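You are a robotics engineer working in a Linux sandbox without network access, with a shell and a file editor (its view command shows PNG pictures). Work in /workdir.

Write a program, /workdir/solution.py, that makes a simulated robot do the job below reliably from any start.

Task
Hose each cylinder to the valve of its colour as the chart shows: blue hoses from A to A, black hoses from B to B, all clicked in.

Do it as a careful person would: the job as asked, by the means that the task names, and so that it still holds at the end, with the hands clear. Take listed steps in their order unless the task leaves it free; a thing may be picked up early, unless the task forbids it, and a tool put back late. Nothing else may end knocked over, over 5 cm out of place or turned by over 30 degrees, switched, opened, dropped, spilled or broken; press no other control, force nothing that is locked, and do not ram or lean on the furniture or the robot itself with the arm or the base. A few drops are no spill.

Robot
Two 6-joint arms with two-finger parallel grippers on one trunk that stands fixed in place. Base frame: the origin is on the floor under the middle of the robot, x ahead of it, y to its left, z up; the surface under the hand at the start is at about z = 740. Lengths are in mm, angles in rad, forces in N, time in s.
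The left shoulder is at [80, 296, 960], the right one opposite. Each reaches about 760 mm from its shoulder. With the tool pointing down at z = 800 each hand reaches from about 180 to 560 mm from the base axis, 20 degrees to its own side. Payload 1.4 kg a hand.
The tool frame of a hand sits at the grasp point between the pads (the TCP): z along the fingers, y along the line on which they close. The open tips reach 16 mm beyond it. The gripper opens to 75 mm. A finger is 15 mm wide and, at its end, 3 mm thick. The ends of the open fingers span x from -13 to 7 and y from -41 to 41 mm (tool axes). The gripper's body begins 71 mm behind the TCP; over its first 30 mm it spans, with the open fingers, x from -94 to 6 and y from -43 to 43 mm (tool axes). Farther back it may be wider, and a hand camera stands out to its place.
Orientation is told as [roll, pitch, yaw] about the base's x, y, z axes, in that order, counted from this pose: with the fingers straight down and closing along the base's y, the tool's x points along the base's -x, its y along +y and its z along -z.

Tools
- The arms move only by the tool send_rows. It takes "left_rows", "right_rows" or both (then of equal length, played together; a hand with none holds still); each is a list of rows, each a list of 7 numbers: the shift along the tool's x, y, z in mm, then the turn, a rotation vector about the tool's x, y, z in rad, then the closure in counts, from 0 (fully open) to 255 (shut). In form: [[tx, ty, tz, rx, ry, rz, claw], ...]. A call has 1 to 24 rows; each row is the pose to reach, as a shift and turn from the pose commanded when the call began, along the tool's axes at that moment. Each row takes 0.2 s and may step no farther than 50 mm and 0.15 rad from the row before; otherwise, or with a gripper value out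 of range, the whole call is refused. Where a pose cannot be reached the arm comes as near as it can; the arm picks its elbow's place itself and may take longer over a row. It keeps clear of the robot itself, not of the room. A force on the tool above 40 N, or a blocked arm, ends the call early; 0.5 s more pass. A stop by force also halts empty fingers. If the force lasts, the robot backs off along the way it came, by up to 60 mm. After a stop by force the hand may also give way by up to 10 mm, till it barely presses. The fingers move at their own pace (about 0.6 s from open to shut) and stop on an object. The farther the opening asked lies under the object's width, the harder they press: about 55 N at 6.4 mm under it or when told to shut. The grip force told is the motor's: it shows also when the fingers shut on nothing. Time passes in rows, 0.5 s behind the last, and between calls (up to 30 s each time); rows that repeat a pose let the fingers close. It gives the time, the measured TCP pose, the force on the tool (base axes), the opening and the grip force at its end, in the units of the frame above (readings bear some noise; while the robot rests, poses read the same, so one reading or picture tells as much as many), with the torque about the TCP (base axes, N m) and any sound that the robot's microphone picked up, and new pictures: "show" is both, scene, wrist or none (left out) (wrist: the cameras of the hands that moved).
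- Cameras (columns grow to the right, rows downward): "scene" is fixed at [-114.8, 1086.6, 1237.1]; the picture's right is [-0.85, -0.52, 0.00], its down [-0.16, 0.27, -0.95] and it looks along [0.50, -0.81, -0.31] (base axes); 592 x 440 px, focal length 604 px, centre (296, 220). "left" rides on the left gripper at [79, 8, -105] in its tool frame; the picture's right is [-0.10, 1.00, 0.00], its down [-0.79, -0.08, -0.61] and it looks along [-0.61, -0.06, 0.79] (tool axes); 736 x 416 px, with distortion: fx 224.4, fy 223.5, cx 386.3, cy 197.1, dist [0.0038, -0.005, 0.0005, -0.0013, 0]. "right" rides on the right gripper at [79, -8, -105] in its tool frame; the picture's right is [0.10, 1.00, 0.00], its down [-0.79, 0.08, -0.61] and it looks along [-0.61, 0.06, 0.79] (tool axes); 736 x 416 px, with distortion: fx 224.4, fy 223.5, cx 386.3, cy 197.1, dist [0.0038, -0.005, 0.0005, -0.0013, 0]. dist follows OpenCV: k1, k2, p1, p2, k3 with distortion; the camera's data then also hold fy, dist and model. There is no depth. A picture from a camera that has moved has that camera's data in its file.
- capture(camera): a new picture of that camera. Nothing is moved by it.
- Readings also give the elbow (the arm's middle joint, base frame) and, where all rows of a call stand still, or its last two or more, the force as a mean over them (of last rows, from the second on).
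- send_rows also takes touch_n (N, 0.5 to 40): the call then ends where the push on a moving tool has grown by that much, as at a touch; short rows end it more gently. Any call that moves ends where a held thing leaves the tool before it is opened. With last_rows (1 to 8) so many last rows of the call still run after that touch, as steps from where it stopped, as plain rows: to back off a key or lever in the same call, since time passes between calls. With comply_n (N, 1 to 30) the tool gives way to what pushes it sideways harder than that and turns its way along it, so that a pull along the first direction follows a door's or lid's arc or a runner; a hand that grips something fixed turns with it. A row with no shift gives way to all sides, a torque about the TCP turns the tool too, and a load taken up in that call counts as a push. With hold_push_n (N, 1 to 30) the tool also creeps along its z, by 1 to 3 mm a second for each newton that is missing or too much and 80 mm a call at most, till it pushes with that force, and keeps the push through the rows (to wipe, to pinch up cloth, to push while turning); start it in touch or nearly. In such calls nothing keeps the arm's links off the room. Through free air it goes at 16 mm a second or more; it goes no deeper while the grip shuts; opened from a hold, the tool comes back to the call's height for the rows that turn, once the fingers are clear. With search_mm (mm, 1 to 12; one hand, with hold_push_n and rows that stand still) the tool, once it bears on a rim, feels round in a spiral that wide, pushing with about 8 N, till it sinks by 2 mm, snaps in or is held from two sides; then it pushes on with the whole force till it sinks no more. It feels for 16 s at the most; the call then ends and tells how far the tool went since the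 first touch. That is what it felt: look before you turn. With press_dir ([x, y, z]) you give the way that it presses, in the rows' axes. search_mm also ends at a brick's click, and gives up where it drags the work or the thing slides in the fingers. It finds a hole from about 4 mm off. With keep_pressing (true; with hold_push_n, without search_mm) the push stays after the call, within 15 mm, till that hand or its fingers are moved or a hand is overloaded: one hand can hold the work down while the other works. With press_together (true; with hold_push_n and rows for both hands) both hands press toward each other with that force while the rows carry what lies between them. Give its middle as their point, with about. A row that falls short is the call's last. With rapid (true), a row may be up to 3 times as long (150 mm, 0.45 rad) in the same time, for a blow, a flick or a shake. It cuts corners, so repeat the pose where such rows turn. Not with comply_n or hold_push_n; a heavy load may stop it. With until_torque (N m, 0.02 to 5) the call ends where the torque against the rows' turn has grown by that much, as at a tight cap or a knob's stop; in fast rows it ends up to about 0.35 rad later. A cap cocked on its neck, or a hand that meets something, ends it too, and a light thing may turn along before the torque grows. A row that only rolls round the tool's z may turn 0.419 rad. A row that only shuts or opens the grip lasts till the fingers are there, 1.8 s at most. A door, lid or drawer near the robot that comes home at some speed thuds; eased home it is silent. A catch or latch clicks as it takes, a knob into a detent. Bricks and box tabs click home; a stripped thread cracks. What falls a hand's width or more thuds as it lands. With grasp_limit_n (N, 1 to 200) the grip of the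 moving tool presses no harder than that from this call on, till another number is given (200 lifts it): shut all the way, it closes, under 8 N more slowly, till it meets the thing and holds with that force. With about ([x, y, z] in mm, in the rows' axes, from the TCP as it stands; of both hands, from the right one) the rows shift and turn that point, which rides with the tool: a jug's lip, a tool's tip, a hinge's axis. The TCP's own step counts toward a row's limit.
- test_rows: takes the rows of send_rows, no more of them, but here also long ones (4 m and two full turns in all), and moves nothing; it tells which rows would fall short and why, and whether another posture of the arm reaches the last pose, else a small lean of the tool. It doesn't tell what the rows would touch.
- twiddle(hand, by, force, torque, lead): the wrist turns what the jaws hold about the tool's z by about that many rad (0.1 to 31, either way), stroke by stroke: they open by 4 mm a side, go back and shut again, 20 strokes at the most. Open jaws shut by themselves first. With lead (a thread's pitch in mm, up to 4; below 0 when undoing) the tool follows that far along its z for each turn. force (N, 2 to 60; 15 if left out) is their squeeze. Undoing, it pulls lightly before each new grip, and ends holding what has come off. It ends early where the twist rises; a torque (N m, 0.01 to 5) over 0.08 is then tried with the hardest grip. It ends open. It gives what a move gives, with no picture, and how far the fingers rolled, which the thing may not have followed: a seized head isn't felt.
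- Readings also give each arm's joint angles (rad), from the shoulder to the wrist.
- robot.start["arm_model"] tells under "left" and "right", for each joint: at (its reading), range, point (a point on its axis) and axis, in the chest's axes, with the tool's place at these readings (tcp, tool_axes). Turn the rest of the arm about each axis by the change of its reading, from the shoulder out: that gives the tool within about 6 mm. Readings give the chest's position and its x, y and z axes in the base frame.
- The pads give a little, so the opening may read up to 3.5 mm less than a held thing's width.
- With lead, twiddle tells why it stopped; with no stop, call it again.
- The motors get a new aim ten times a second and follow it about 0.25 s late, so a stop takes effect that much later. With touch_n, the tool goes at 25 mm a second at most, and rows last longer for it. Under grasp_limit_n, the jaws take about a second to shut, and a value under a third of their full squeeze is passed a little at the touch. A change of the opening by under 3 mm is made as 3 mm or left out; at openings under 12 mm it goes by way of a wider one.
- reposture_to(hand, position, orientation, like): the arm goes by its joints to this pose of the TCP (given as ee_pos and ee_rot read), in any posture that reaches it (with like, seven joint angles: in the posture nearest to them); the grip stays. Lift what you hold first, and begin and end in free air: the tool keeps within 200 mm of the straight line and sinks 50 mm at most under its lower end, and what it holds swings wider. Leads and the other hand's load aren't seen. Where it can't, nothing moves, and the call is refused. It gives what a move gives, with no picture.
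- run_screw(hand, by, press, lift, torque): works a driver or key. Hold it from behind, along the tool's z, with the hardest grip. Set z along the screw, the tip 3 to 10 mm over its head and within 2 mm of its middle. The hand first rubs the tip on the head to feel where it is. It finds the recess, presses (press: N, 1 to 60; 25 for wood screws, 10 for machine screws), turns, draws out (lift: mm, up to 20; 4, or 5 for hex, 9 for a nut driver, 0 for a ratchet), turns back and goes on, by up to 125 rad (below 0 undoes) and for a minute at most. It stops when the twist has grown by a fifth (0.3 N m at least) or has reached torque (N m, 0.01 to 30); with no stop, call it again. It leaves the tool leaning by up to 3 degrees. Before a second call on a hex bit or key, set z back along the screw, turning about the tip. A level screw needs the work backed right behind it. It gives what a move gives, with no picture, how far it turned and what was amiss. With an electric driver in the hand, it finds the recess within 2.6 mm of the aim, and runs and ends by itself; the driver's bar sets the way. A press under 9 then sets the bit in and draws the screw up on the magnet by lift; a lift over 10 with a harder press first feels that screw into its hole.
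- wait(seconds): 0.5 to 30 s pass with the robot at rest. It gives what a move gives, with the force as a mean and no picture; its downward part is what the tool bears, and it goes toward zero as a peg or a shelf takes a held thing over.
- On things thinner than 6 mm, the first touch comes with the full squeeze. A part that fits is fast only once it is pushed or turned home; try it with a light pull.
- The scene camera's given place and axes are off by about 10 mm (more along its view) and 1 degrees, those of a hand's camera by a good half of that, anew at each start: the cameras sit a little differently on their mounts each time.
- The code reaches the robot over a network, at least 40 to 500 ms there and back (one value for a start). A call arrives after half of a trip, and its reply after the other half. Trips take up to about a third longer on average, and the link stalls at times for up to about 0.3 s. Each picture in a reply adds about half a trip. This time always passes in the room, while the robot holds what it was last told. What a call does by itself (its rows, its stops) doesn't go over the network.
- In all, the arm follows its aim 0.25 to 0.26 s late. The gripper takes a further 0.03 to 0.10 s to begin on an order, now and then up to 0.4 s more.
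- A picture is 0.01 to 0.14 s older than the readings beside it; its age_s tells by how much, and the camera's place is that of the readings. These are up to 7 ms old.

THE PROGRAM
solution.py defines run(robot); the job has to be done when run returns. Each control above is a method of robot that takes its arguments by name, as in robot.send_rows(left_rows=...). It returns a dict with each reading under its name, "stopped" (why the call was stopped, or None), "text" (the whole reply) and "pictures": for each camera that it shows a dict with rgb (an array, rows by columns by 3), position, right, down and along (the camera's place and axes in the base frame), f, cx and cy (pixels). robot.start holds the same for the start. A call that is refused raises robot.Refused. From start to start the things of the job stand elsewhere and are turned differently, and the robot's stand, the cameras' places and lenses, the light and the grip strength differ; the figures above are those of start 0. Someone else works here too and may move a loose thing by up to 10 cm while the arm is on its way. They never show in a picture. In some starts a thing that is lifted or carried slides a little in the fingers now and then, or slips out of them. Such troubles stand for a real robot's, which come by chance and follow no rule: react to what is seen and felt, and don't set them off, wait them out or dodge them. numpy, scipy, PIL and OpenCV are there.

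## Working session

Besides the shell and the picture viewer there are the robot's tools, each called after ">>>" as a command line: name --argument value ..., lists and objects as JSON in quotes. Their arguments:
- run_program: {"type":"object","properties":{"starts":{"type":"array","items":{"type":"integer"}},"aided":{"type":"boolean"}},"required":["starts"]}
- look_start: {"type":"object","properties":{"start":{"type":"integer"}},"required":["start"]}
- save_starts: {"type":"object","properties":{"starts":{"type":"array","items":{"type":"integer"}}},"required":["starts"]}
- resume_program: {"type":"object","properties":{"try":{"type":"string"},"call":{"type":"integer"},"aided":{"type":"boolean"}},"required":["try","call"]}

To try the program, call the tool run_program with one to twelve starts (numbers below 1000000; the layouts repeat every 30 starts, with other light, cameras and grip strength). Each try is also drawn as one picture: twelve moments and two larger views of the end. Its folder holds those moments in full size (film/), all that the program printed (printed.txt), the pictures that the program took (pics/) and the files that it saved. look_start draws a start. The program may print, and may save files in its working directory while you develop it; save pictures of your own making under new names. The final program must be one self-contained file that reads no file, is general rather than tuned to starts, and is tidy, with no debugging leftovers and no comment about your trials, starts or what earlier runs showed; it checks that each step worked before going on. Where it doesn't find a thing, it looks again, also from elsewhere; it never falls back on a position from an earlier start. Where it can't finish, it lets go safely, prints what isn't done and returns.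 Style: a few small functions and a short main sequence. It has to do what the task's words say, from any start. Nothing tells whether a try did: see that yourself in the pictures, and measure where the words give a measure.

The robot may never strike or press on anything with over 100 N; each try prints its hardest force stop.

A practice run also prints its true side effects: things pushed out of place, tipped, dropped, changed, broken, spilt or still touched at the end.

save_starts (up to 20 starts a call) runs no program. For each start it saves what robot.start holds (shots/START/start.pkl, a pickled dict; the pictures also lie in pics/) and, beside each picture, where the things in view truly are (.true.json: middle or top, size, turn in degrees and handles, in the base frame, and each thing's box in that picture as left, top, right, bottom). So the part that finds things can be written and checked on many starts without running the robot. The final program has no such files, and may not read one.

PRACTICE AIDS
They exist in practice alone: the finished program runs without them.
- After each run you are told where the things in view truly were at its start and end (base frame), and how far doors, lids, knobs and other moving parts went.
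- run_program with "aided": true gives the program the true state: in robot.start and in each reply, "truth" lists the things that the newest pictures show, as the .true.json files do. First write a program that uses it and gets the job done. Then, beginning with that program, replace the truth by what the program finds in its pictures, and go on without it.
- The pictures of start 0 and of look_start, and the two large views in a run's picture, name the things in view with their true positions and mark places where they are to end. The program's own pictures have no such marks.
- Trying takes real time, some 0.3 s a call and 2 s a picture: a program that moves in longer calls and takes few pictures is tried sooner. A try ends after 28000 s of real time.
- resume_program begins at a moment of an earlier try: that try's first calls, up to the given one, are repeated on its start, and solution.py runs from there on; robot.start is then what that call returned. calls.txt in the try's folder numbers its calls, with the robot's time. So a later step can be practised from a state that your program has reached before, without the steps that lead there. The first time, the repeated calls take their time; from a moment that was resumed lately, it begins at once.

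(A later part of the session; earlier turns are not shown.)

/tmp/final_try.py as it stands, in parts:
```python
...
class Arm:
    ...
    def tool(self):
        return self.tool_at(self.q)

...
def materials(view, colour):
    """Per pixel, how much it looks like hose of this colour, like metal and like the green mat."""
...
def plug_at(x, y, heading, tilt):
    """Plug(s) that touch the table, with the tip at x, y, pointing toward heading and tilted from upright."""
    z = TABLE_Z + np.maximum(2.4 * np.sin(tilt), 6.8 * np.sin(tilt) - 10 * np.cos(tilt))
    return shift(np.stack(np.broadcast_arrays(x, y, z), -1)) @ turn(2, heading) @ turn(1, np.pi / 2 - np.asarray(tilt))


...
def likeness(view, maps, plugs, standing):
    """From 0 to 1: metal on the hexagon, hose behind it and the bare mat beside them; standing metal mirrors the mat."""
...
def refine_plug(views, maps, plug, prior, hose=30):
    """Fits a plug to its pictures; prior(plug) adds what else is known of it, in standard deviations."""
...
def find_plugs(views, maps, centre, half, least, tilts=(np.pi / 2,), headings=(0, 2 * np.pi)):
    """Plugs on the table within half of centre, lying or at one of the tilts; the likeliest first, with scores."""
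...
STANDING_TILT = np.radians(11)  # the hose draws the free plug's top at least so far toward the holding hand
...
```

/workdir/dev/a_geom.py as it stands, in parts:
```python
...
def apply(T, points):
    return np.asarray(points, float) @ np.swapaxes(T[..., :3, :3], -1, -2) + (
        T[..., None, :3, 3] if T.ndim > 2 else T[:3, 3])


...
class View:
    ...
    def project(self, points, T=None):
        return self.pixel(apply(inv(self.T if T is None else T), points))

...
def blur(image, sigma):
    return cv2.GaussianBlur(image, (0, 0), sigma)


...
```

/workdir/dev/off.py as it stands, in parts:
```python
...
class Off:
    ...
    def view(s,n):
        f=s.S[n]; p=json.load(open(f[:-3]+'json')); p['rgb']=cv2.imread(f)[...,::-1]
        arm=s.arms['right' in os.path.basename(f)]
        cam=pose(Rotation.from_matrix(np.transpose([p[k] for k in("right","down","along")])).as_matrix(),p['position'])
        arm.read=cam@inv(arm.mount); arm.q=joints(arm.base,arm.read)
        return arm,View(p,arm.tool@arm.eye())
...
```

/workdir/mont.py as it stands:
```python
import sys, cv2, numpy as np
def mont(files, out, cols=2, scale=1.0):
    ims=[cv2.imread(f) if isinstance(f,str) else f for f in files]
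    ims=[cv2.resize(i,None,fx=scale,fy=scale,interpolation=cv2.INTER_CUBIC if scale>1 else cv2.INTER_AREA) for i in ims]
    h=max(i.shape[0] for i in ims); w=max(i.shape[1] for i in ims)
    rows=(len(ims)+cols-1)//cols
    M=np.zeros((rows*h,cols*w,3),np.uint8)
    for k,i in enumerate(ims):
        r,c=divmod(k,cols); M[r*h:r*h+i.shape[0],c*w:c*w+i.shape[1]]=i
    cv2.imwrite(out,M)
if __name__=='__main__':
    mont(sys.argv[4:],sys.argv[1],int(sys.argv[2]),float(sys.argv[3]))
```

View /workdir/v/m1.png

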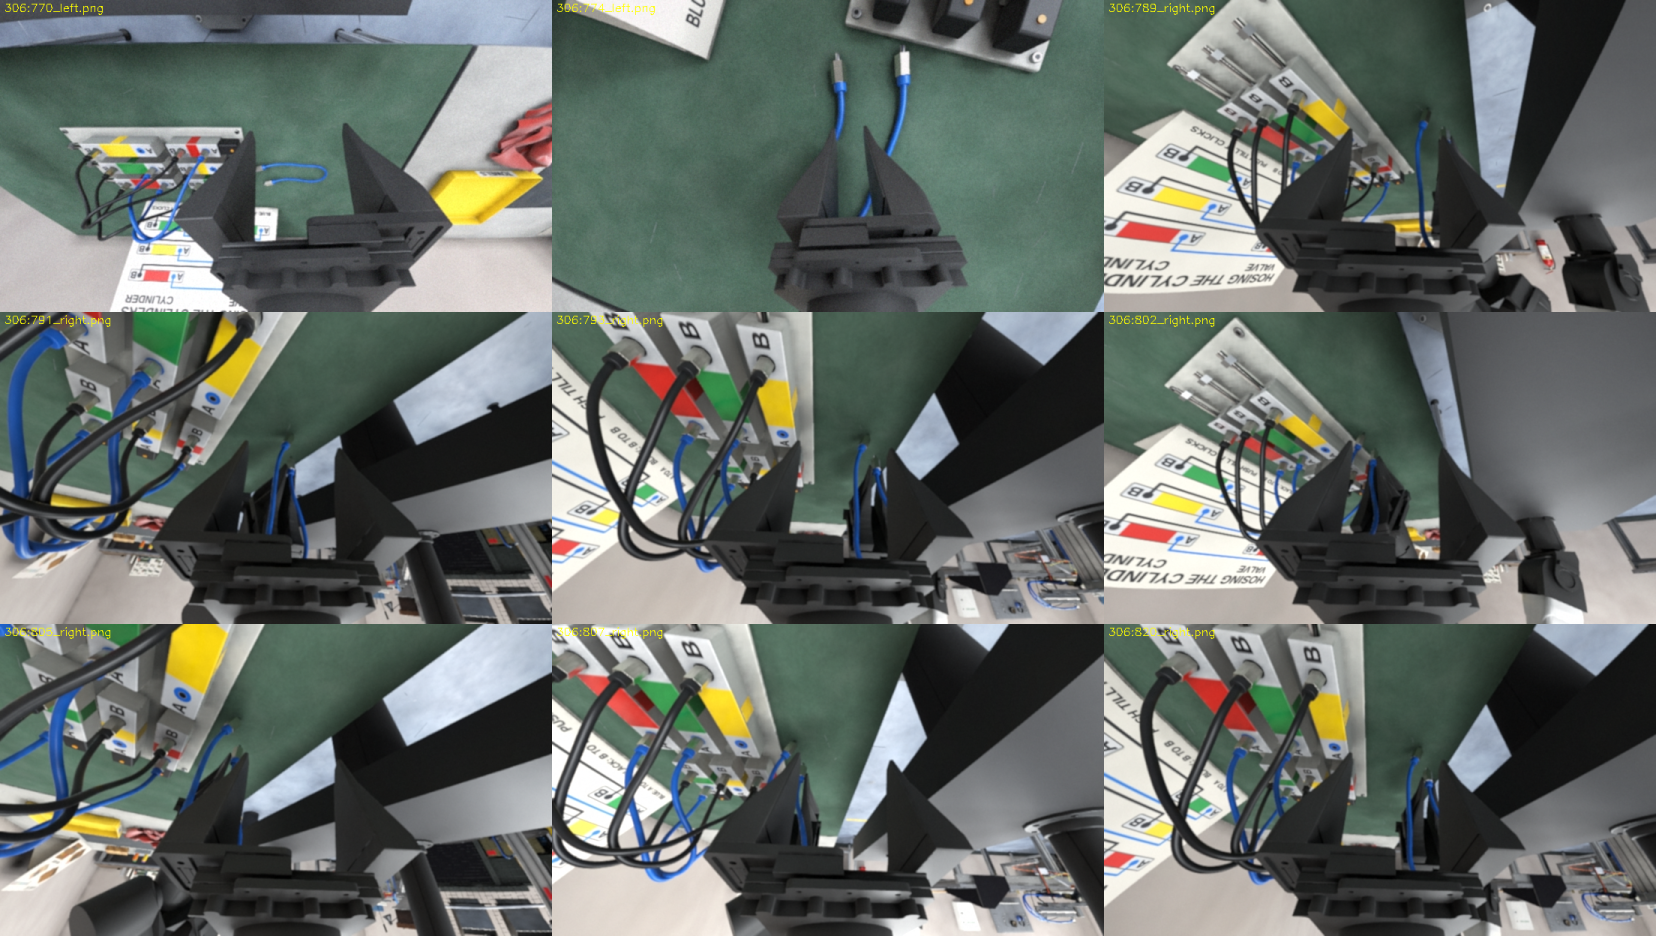

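View /workdir/v/m.png

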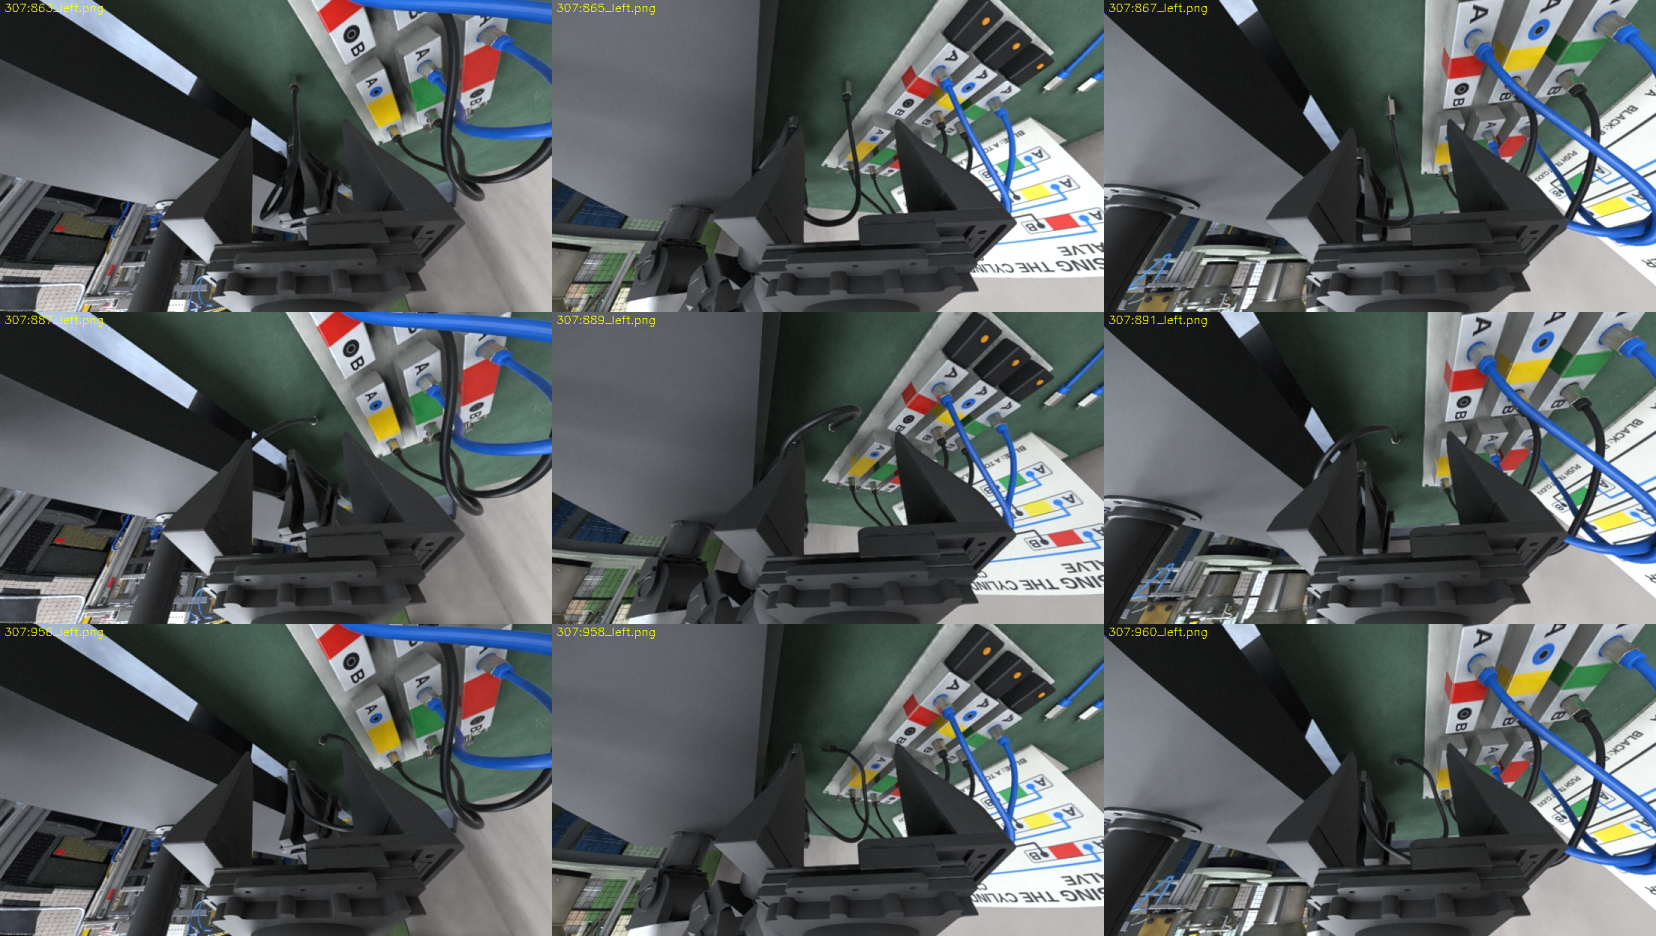

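```bash
cd /workdir/dev; cat > t120.py <<'EOF'
from off import *
o=Off(sys.argv[1],sys.argv[2]); colour=sys.argv[3]; ims=[]
for grp in sys.argv[4:]:
    ns=list(map(int,grp.split(','))); views=[o.view(n)[1] for n in ns]; arm=o.view(ns[-1])[0]
    spot=np.array([arm.tool[0,3],0,740])
    maps=[materials(v,colour) for v in views]
    found=find_plugs(views,maps,spot,95,0.35,np.radians([7,15,25,35,45]),(0,2*np.pi))
    print(ns,'spot',spot)
    soft=[blur(m,0.8) for m in maps]
    for sc,p in found[:3]:
        print('  ',round(sc,2),p[:3,3],'axis',p[:3,0],[round(float(likeness(v,m,p[None],True)[0]),2) for v,m in zip(views,soft)])
    def lifted(plug): return plug[2, 3] - plug_at(0, 0, 0, np.arccos(np.clip(-plug[2, 0], -1, 1)))[2, 3]
    def prior(plug):
        more = arm.sign * plug[1, 0] - STANDING_TILT
        return [lifted(plug) / 1.2, more / (0.1 if more > 0 else 0.01)]
    def free(plug): return [lifted(plug)/3]
    P=[]
    for _,plug in found[:1]:
        for pr in (prior,free):
            p=refine_plug(views,maps,refine_plug(views,maps,plug,pr,40),pr,40); P.append(p)
            print('   refined',pr.__name__,p[:3,3],'axis',p[:3,0],'lifted %.1f'%lifted(p))
    for v in views:
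        c=v.project(P[0][:3,3]) if P else np.array([380,150]); k=4
        M=np.array([[k,0,-k*(c[0]-60)],[0,k,-k*(c[1]-25)]],float)
        im=cv2.warpAffine(np.ascontiguousarray(np.uint8(np.clip(v.rgb*1.5,0,255))[...,::-1]),M,(480,400),flags=cv2.INTER_CUBIC)
        for p,col in zip(P,((0,0,255),(0,255,255))):
            for q in v.project(apply(p,[[x,0,0] for x in (0,-10,-30,-38)])): cv2.circle(im,tuple(np.int32(M@np.r_[q,1])),2,col,-1)
        ims.append(im)
mont(ims,'/workdir/v/m.png',3)
EOF
python3 t120.py 058 306 blue 789,791,793 816,818,820 912,914,916; cp ../v/m.png ../v/m1.png; python3 t120.py 058 307 black 863,865,867 887,889,891 956,958,960; sed -n 860,886p ../runs/058_start307/calls.txt | tr '\n' ';'
```

```text
[789, 791, 793] spot [325.97   0.   740.  ]
   0.97 [274.48  11.37 741.01] axis [-0.34 -0.25 -0.91] [0.99, 0.95, 0.98]
   0.82 [263.67  34.73 741.38] axis [-0.54  0.2  -0.82] [0.85, 0.77, 0.84]
   0.7 [304.74   9.03 741.7 ] axis [ 0.43 -0.56 -0.71] [0.74, 0.76, 0.6]
   refined prior [275.48  14.01 741.39] axis [-0.33 -0.19 -0.93] lifted 0.5
   refined free [275.81  19.15 740.26] axis [-0.32 -0.07 -0.95] lifted -0.5
[816, 818, 820] spot [325.26   0.   740.  ]
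   0.98 [273.77  11.37 741.01] axis [-0.34 -0.25 -0.91] [0.98, 0.96, 0.99]
   0.83 [262.95  34.73 741.38] axis [-0.54  0.2  -0.82] [0.86, 0.78, 0.86]
   0.69 [297.4   28.   740.29] axis [ 0.12  0.   -0.99] [0.73, 0.56, 0.76]
   refined prior [274.31  14.28 742.16] axis [-0.34 -0.19 -0.92] lifted 1.2
   refined free [274.4   19.93 741.29] axis [-0.33 -0.06 -0.94] lifted 0.5
[912, 914, 916] spot [325.24   0.   740.  ]
   0.75 [262.95 -31.87 740.29] axis [-0.01  0.12 -0.99] [0.76, 0.68, 0.8]
   0.56 [285.13  -9.96 741.7 ] axis [ 0.47  0.53 -0.71] [0.66, 0.49, 0.54]
   0.53 [258.21  -0.15 741.7 ] axis [-0.09  0.7  -0.71] [0.6, 0.48, 0.5]
   refined prior [256.   -44.04 748.68] axis [-0.2  -0.19 -0.96] lifted 8.0
   refined free [255.59 -39.91 747.63] axis [-0.21 -0.09 -0.97] lifted 7.1
[863, 865, 867] spot [269.94   0.   740.  ]
   0.72 [249.39  43.63 741.01] axis [-0.13  0.4  -0.91] [0.77, 0.74, 0.66]
   0.66 [240.11  -0.84 741.38] axis [-0.29 -0.5  -0.82] [0.77, 0.64, 0.56]
   0.57 [276.23  30.89 741.7 ] axis [ 0.6   0.38 -0.71] [0.79, 0.55, 0.35]
   refined prior [252.57  33.21 741.79] axis [-0.11  0.24 -0.96] lifted 1.2
   refined free [252.66  35.14 742.74] axis [-0.11  0.29 -0.95] lifted 2.0
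[887, 889, 891] spot [269.54   0.   740.  ]
   0.76 [276.31 -36.97 741.7 ] axis [ 0.43 -0.56 -0.71] [0.79, 0.75, 0.72]
   0.67 [210.19  27.21 741.38] axis [-0.1   0.57 -0.82] [0.79, 0.45, 0.77]
   0.63 [222.19  25.21 741.38] axis [-0.1   0.57 -0.82] [0.77, 0.44, 0.66]
   refined prior [282.45 -14.96 741.5 ] axis [ 0.72  0.18 -0.67] lifted -0.3
   refined free [268.53 -38.07 743.15] axis [ 0.3  -0.6  -0.74] lifted 1.5
[956, 958, 960] spot [268.58   0.   740.  ]
   0.83 [246.15 -59.55 741.7 ] axis [-0.48 -0.52 -0.71] [0.86, 0.82, 0.83]
   0.78 [289.47 -64.34 741.7 ] axis [ 0.26 -0.66 -0.71] [0.84, 0.8, 0.7]
   0.57 [296.33 -34.25 741.7 ] axis [ 0.11  0.7  -0.71] [0.68, 0.37, 0.65]
   refined prior [243.39 -69.22 742.79] axis [-0.59 -0.61 -0.53] lifted 0.7
   refined free [243.04 -69.01 743.63] axis [-0.6  -0.61 -0.51] lifted 1.6
860 1238.8 s send_rows;861 1240.0 s send_rows;862 1242.3 s send_rows;863 1244.2 s send_rows;864 1246.3 s send_rows;865 1250.0 s send_rows;866 1253.7 s send_rows;867 1256.3 s send_rows;868 1257.2 s reposture_to;869 1258.5 s send_rows;870 1260.5 s send_rows;871 1261.8 s send_rows;872 1265.5 s send_rows;873 1265.7 s capture;874 1268.9 s send_rows;875 1272.4 s send_rows;876 1273.7 s send_rows;877 1273.8 s capture;878 1275.2 s send_rows;879 1276.3 s send_rows;880 1277.3 s send_rows;881 1278.4 s send_rows;882 1279.6 s send_rows;883 1281.2 s send_rows;884 1282.5 s send_rows;885 1286.0 s send_rows;886 1291.6 s send_rows;
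```

View /workdir/v/m1.png

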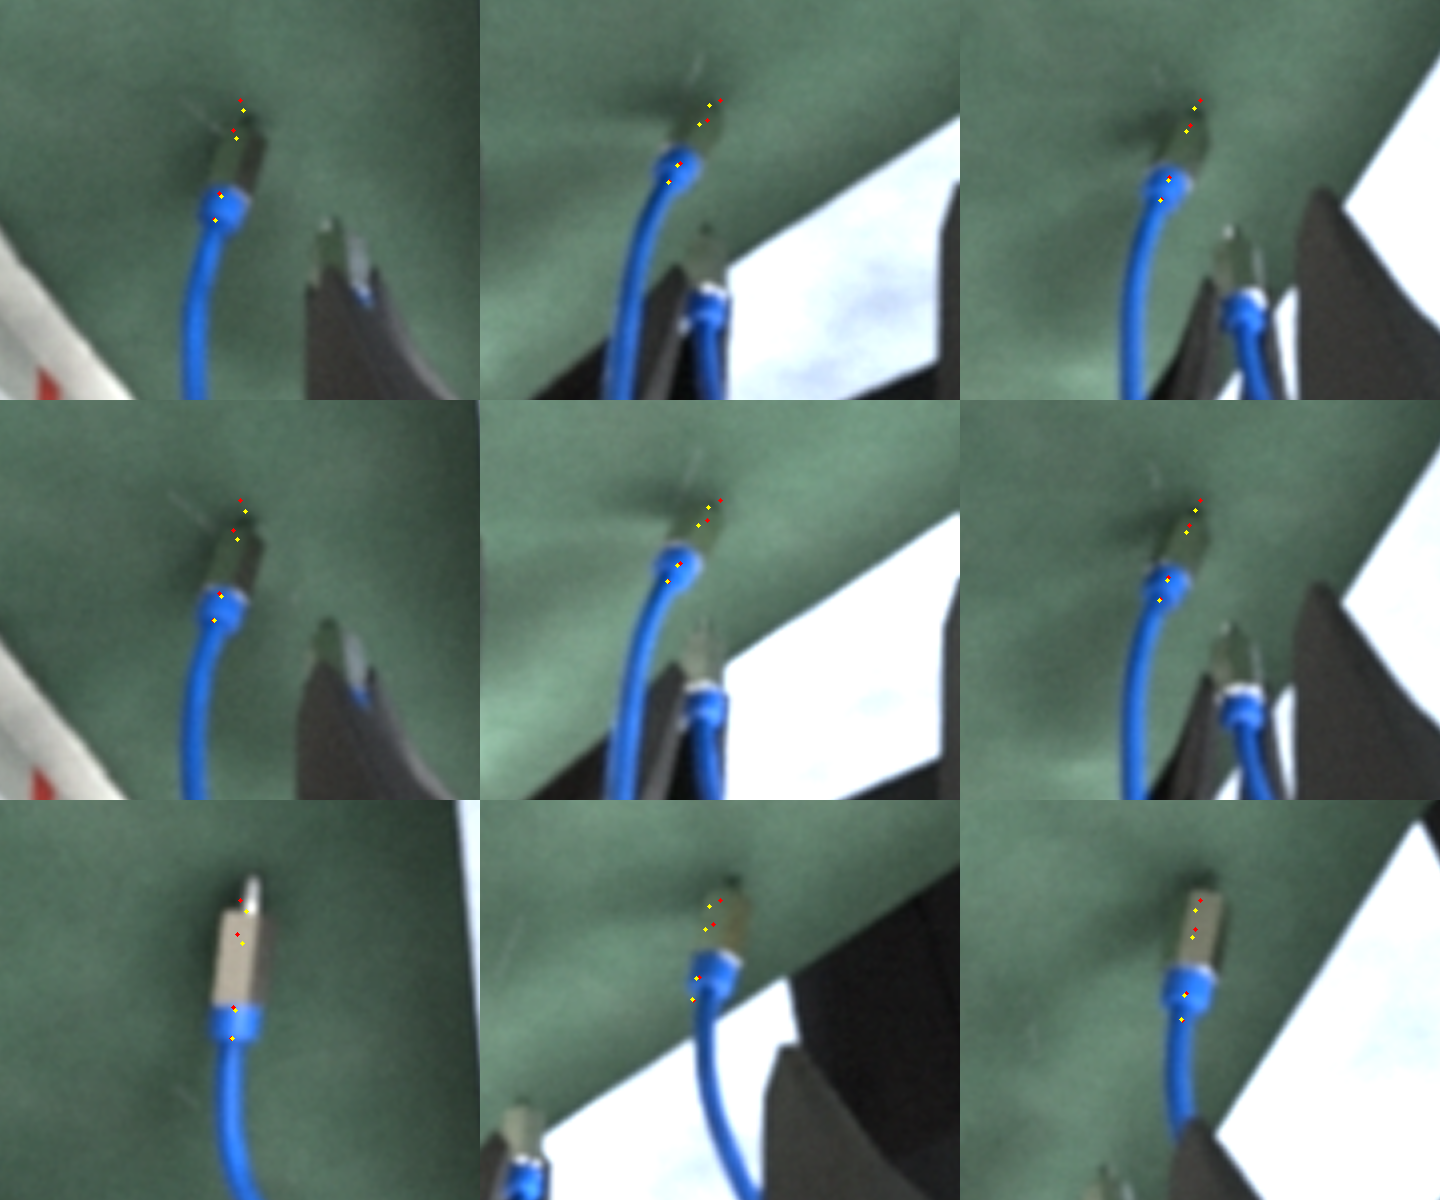

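View /workdir/v/m.png

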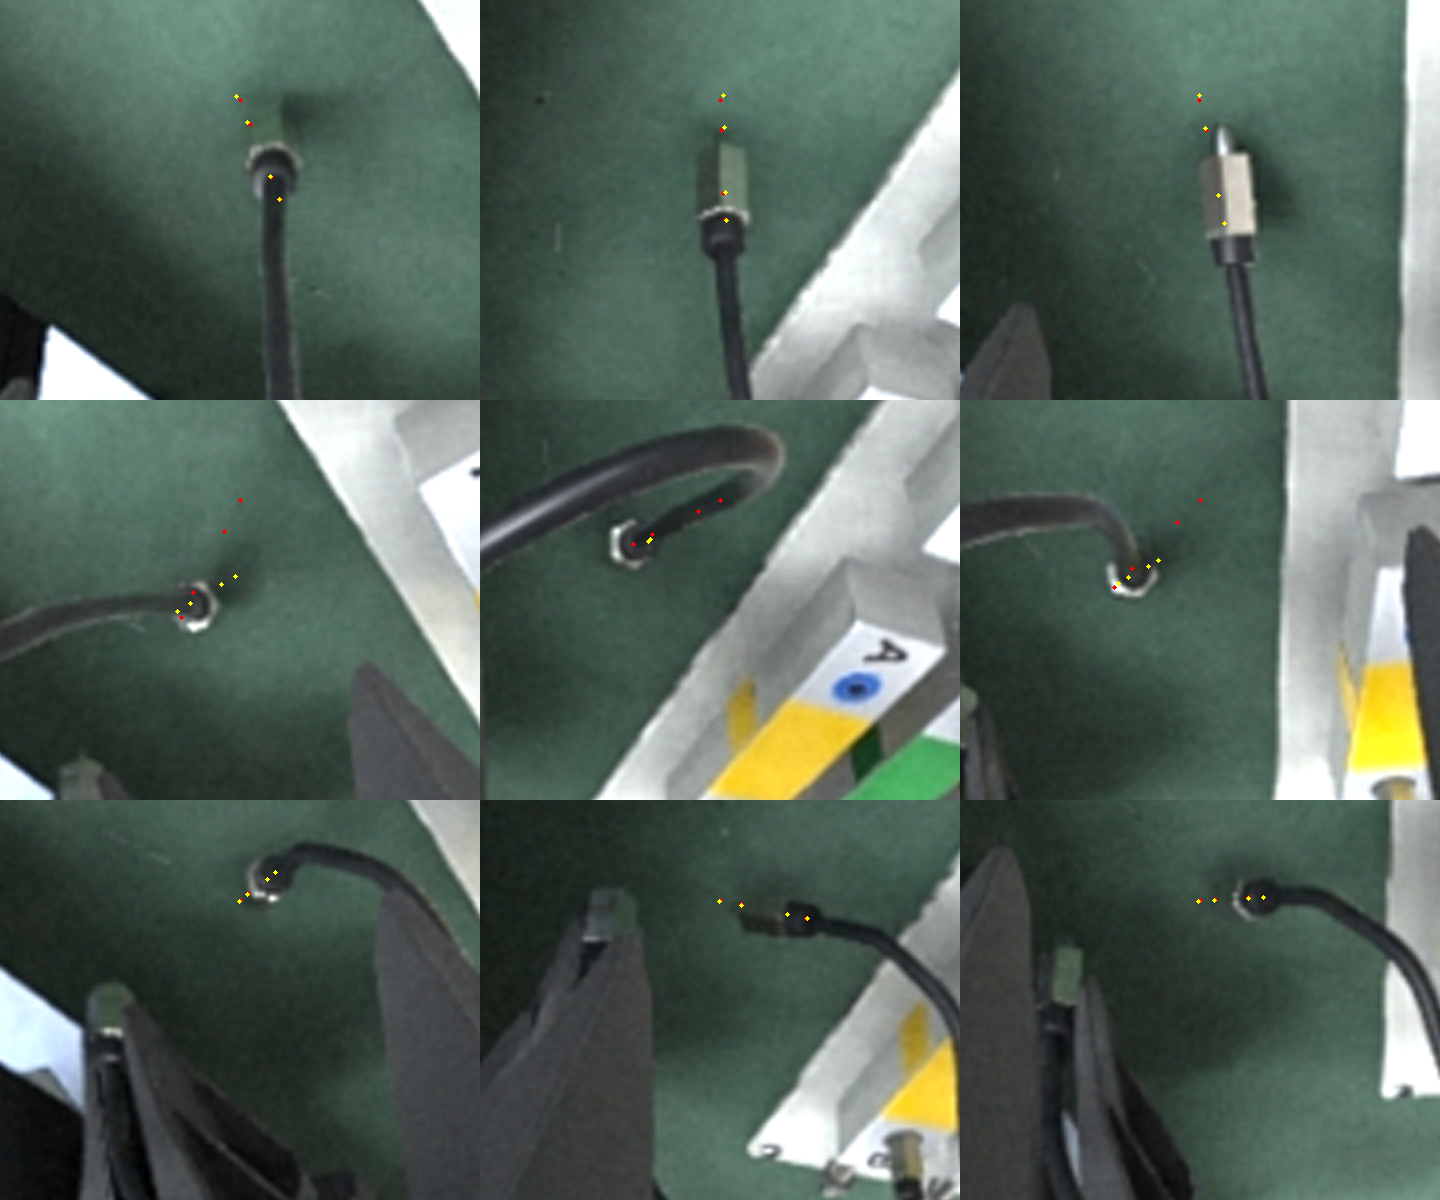

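```bash
cd /workdir/dev; cat t110.py; echo ----; cat t111.py | head -40; ls ../runs | cut -d_ -f1 | uniq -c | tail -22 | tr '\n' ' '; grep -h "take\|standing\|lifted" ../runs/057_start187/notes.txt | cut -c1-220 | tail -32; nproc
```

```text
# takes replayed offline: the standing plug as estimated and as it truly is, and the room by righting
from t69 import *
import re
from multiprocessing import Pool
G['dbg']=lambda *a:None; G['tell']=G['state']=lambda *a:None
def job(d):
    L=load(d); st=[r for r in L if r.get('tag')=='cal'][0]['st']; arms=offline_arms(G,L,st); plate=Plate(arms); plate.place=st['place']; plate.chart=st['chart']
    looks=[r for r in L if r.get('tag')=='look' and r.get('what')=='stand']; out=[]
    notes=open('/workdir/runs/%s/notes.txt'%d).read().split('\n')
    for i in range(0,len(looks)-2,3):
        tri=looks[i:i+3]; k=tri[0]['side']=='right'; arm=arms[k]; views=[]
        for r in tri:
            for a,q in zip(arms,r['st']['q']): a.q=q
            rep=[x for x in L if x['n']==r['n']+1 and x.get('pictures')][0]; views.append(View(rep['pictures'][arm.side],arm.tool@arm.eye()))
        n=tri[-1]['n']; step=[l for l in notes if 'STEP' in l and int(l[1:].split()[0])<=n][-1]; col='blue' if 'blue' in step else 'black'
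        take=[l for l in notes if l.startswith('[') and n<int(l[1:].split()[0])<n+14 and '] take ' in l]
        it=iter(views); arm.view=lambda:next(it); arm.open=arm.travel=lambda *a:None; arm.robot=None
        g=r['st']['grip'][1-k]; arm.other.grip=Grip(g['plug'],g['bend']); plate.hoses=r['st']['hoses']
        try: plug=find_standing(arm,plate,col,r['spot'])
        except Mishap: continue
        c=apply(plug,[-19,0,0]); t=min((t for t in rep.get('truth',[]) if 'plug' in t['name']),key=lambda t:np.linalg.norm(t['centre']-c),default=None)
        out.append(dict(d=d,n=n,k=k,plug=plug,t=t,take=take[0] if take else '',st=r['st'],col=col,spot=r['spot']))
    return out
if __name__=='__main__':
    ds=[d.split('/')[-1] for r in sys.argv[1].split(',') for d in sorted(glob.glob('/workdir/runs/%s_*'%r))]
    R=sum(Pool(2).map(job,ds,1),[]); pickle.dump(R,open('/workdir/v/takes.pkl','wb')); print(len(R),R[0]['t'])
----
from t69 import *
import re
def nums(s): return [float(x) for x in re.findall(r'-?\d+\.?\d*',s)]
R=pickle.load(open('/workdir/v/takes.pkl','rb'))
for r in R:
    st=r['st']; plate.place=st['place']; plate.chart=st['chart']; plate.hoses=st['hoses']
    if plate.place[0]>425 or not r['take'] or not r['t']: continue
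    for a,e,q in zip(arms,st['err'],st['q']): a.error=e; a.q=q
    arm=arms[r['k']]; plug=r['plug']; middle=apply(plug,[-24,0,0]); roll=np.arange(0,6.28,0.1); o=''
    for righted in (0,.5,1):
        plugs=shift(middle)@turn(1,righted*np.clip(plug[0,0],-.25,.25))@shift(-middle)@plug
        at=grasp(plugs,TAKE_SLANT,TAKE_DEPTH,roll=roll); poses=np.stack([at@shift(15,0,-35),at],1)
        room=arm.room(poses,plate.solid).min(1); hos=arm.room(poses,plate.boxes).min(1); c=100*norm(at[:,:2,1]-[arm.sign,0])+3*np.maximum(-hos,0)
        c=np.where(room>2,c-np.minimum(room,27),999); i=c.argmin()
        o+=' | %3.0f room %2.0f/%2.0f psi %3.0f'%(c[i],room[i],hos[i],np.degrees(np.arcsin(at[i,1,1])))
    v=nums(r['take'].split('take')[1])
    print(r['d'][2]+r['d'][-3:],'lr'[r['k']],'x%.0f side %3.0f fwd %2.0f true %2d'%(plug[0,3],-np.degrees(plug[0,0]),np.degrees(arm.sign*plug[1,0]),r['t']['tilt']),o,' r',v[-2],v[-1])
      1 037       1 038       1 039       1 040       4 041       4 042      12 043       1 044       1 045      12 046       8 047       1 048      12 049       1 050       1 051      12 052      12 053       1 054      12 055      12 056      12 057      12 058 [67 152s]   standing [(0.92, [262.0, -10.0, 741.0]), (0.68, [283.0, 10.0, 741.0]), (0.66, [247.0, -21.0, 741.0])]
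[67 152s]   lifted 3.45
[74 164s] take left [261.7 -12.1 739.6] axis [-0.174  0.188 -0.967] miss [ 1.66  0.48  1.06 -0.    0.   -0.  ] -0.02 13.6
[186 330s]   standing [(0.97, [264.0, -0.0, 741.0]), (0.76, [256.0, 21.0, 741.0]), (0.69, [289.0, 18.0, 741.0])]
[186 330s]   lifted -0.97
[192 341s] take right [267.4   7.  740.6] axis [-0.139 -0.206 -0.969] miss [-0.13  0.85  0.14  0.    0.   -0.  ] 0.0 13.3
[341 570s]   standing [(0.97, [260.0, -13.0, 741.0]), (0.71, [284.0, -7.0, 741.0])]
[341 570s]   lifted 0.51
[348 583s] take right [262.8 -11.  740.1] axis [-0.093 -0.185 -0.978] miss [ 2.09  1.46  0.89 -0.    0.01  0.  ] 0.0 0.0
[363 615s]   standing [(0.96, [236.0, 19.0, 741.0]), (0.69, [265.0, 16.0, 741.0])]
[363 615s]   lifted 0.94
[373 631s] take right [237.9  14.5 740.4] axis [-0.354 -0.193 -0.915] miss [ 0.89  1.66  0.15 -0.    0.    0.  ] -0.02 0.0
[388 663s]   standing [(0.93, [219.0, 37.0, 741.0]), (0.75, [234.0, 45.0, 741.0])]
[388 663s]   lifted 0.07
[388 663s] MISHAP the free plug was not seen standing
[431 768s]   standing [(0.98, [236.0, -0.0, 741.0]), (0.74, [255.0, 9.0, 741.0]), (0.61, [209.0, 17.0, 741.0])]
[431 768s]   lifted 0.89
[435 776s] take right [236.    4.1 740.5] axis [ 0.112 -0.184 -0.977] miss [ 0.4  -1.12  0.31 -0.   -0.   -0.01] 0.05 13.6
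[590 1011s]   standing [(0.91, [233.0, -7.0, 741.0]), (0.64, [203.0, -13.0, 741.0])]
[590 1011s]   lifted 4.56
[596 1022s] take left [229.2  -5.3 741. ] axis [ 0.161  0.189 -0.969] miss [-0.21  1.19  0.46 -0.    0.   -0.  ] 0.05 13.6
[738 1240s]   standing [(0.98, [232.0, -0.0, 741.0]), (0.68, [251.0, 9.0, 741.0])]
[738 1240s]   lifted 1.57
[743 1250s] take right [232.7   3.5 741.2] axis [ 0.143 -0.184 -0.972] miss [-1.37 -0.85  0.66  0.01  0.   -0.  ] 0.05 13.6
[896 1486s]   standing [(0.91, [237.0, -9.0, 741.0]), (0.6, [208.0, -9.0, 741.0])]
[896 1486s]   lifted 2.98
[901 1496s] take left [232.3  -6.6 741.6] axis [ 0.126  0.184 -0.975] miss [-2.08  2.03 -0.96  0.   -0.    0.01] 0.05 13.6
2
```

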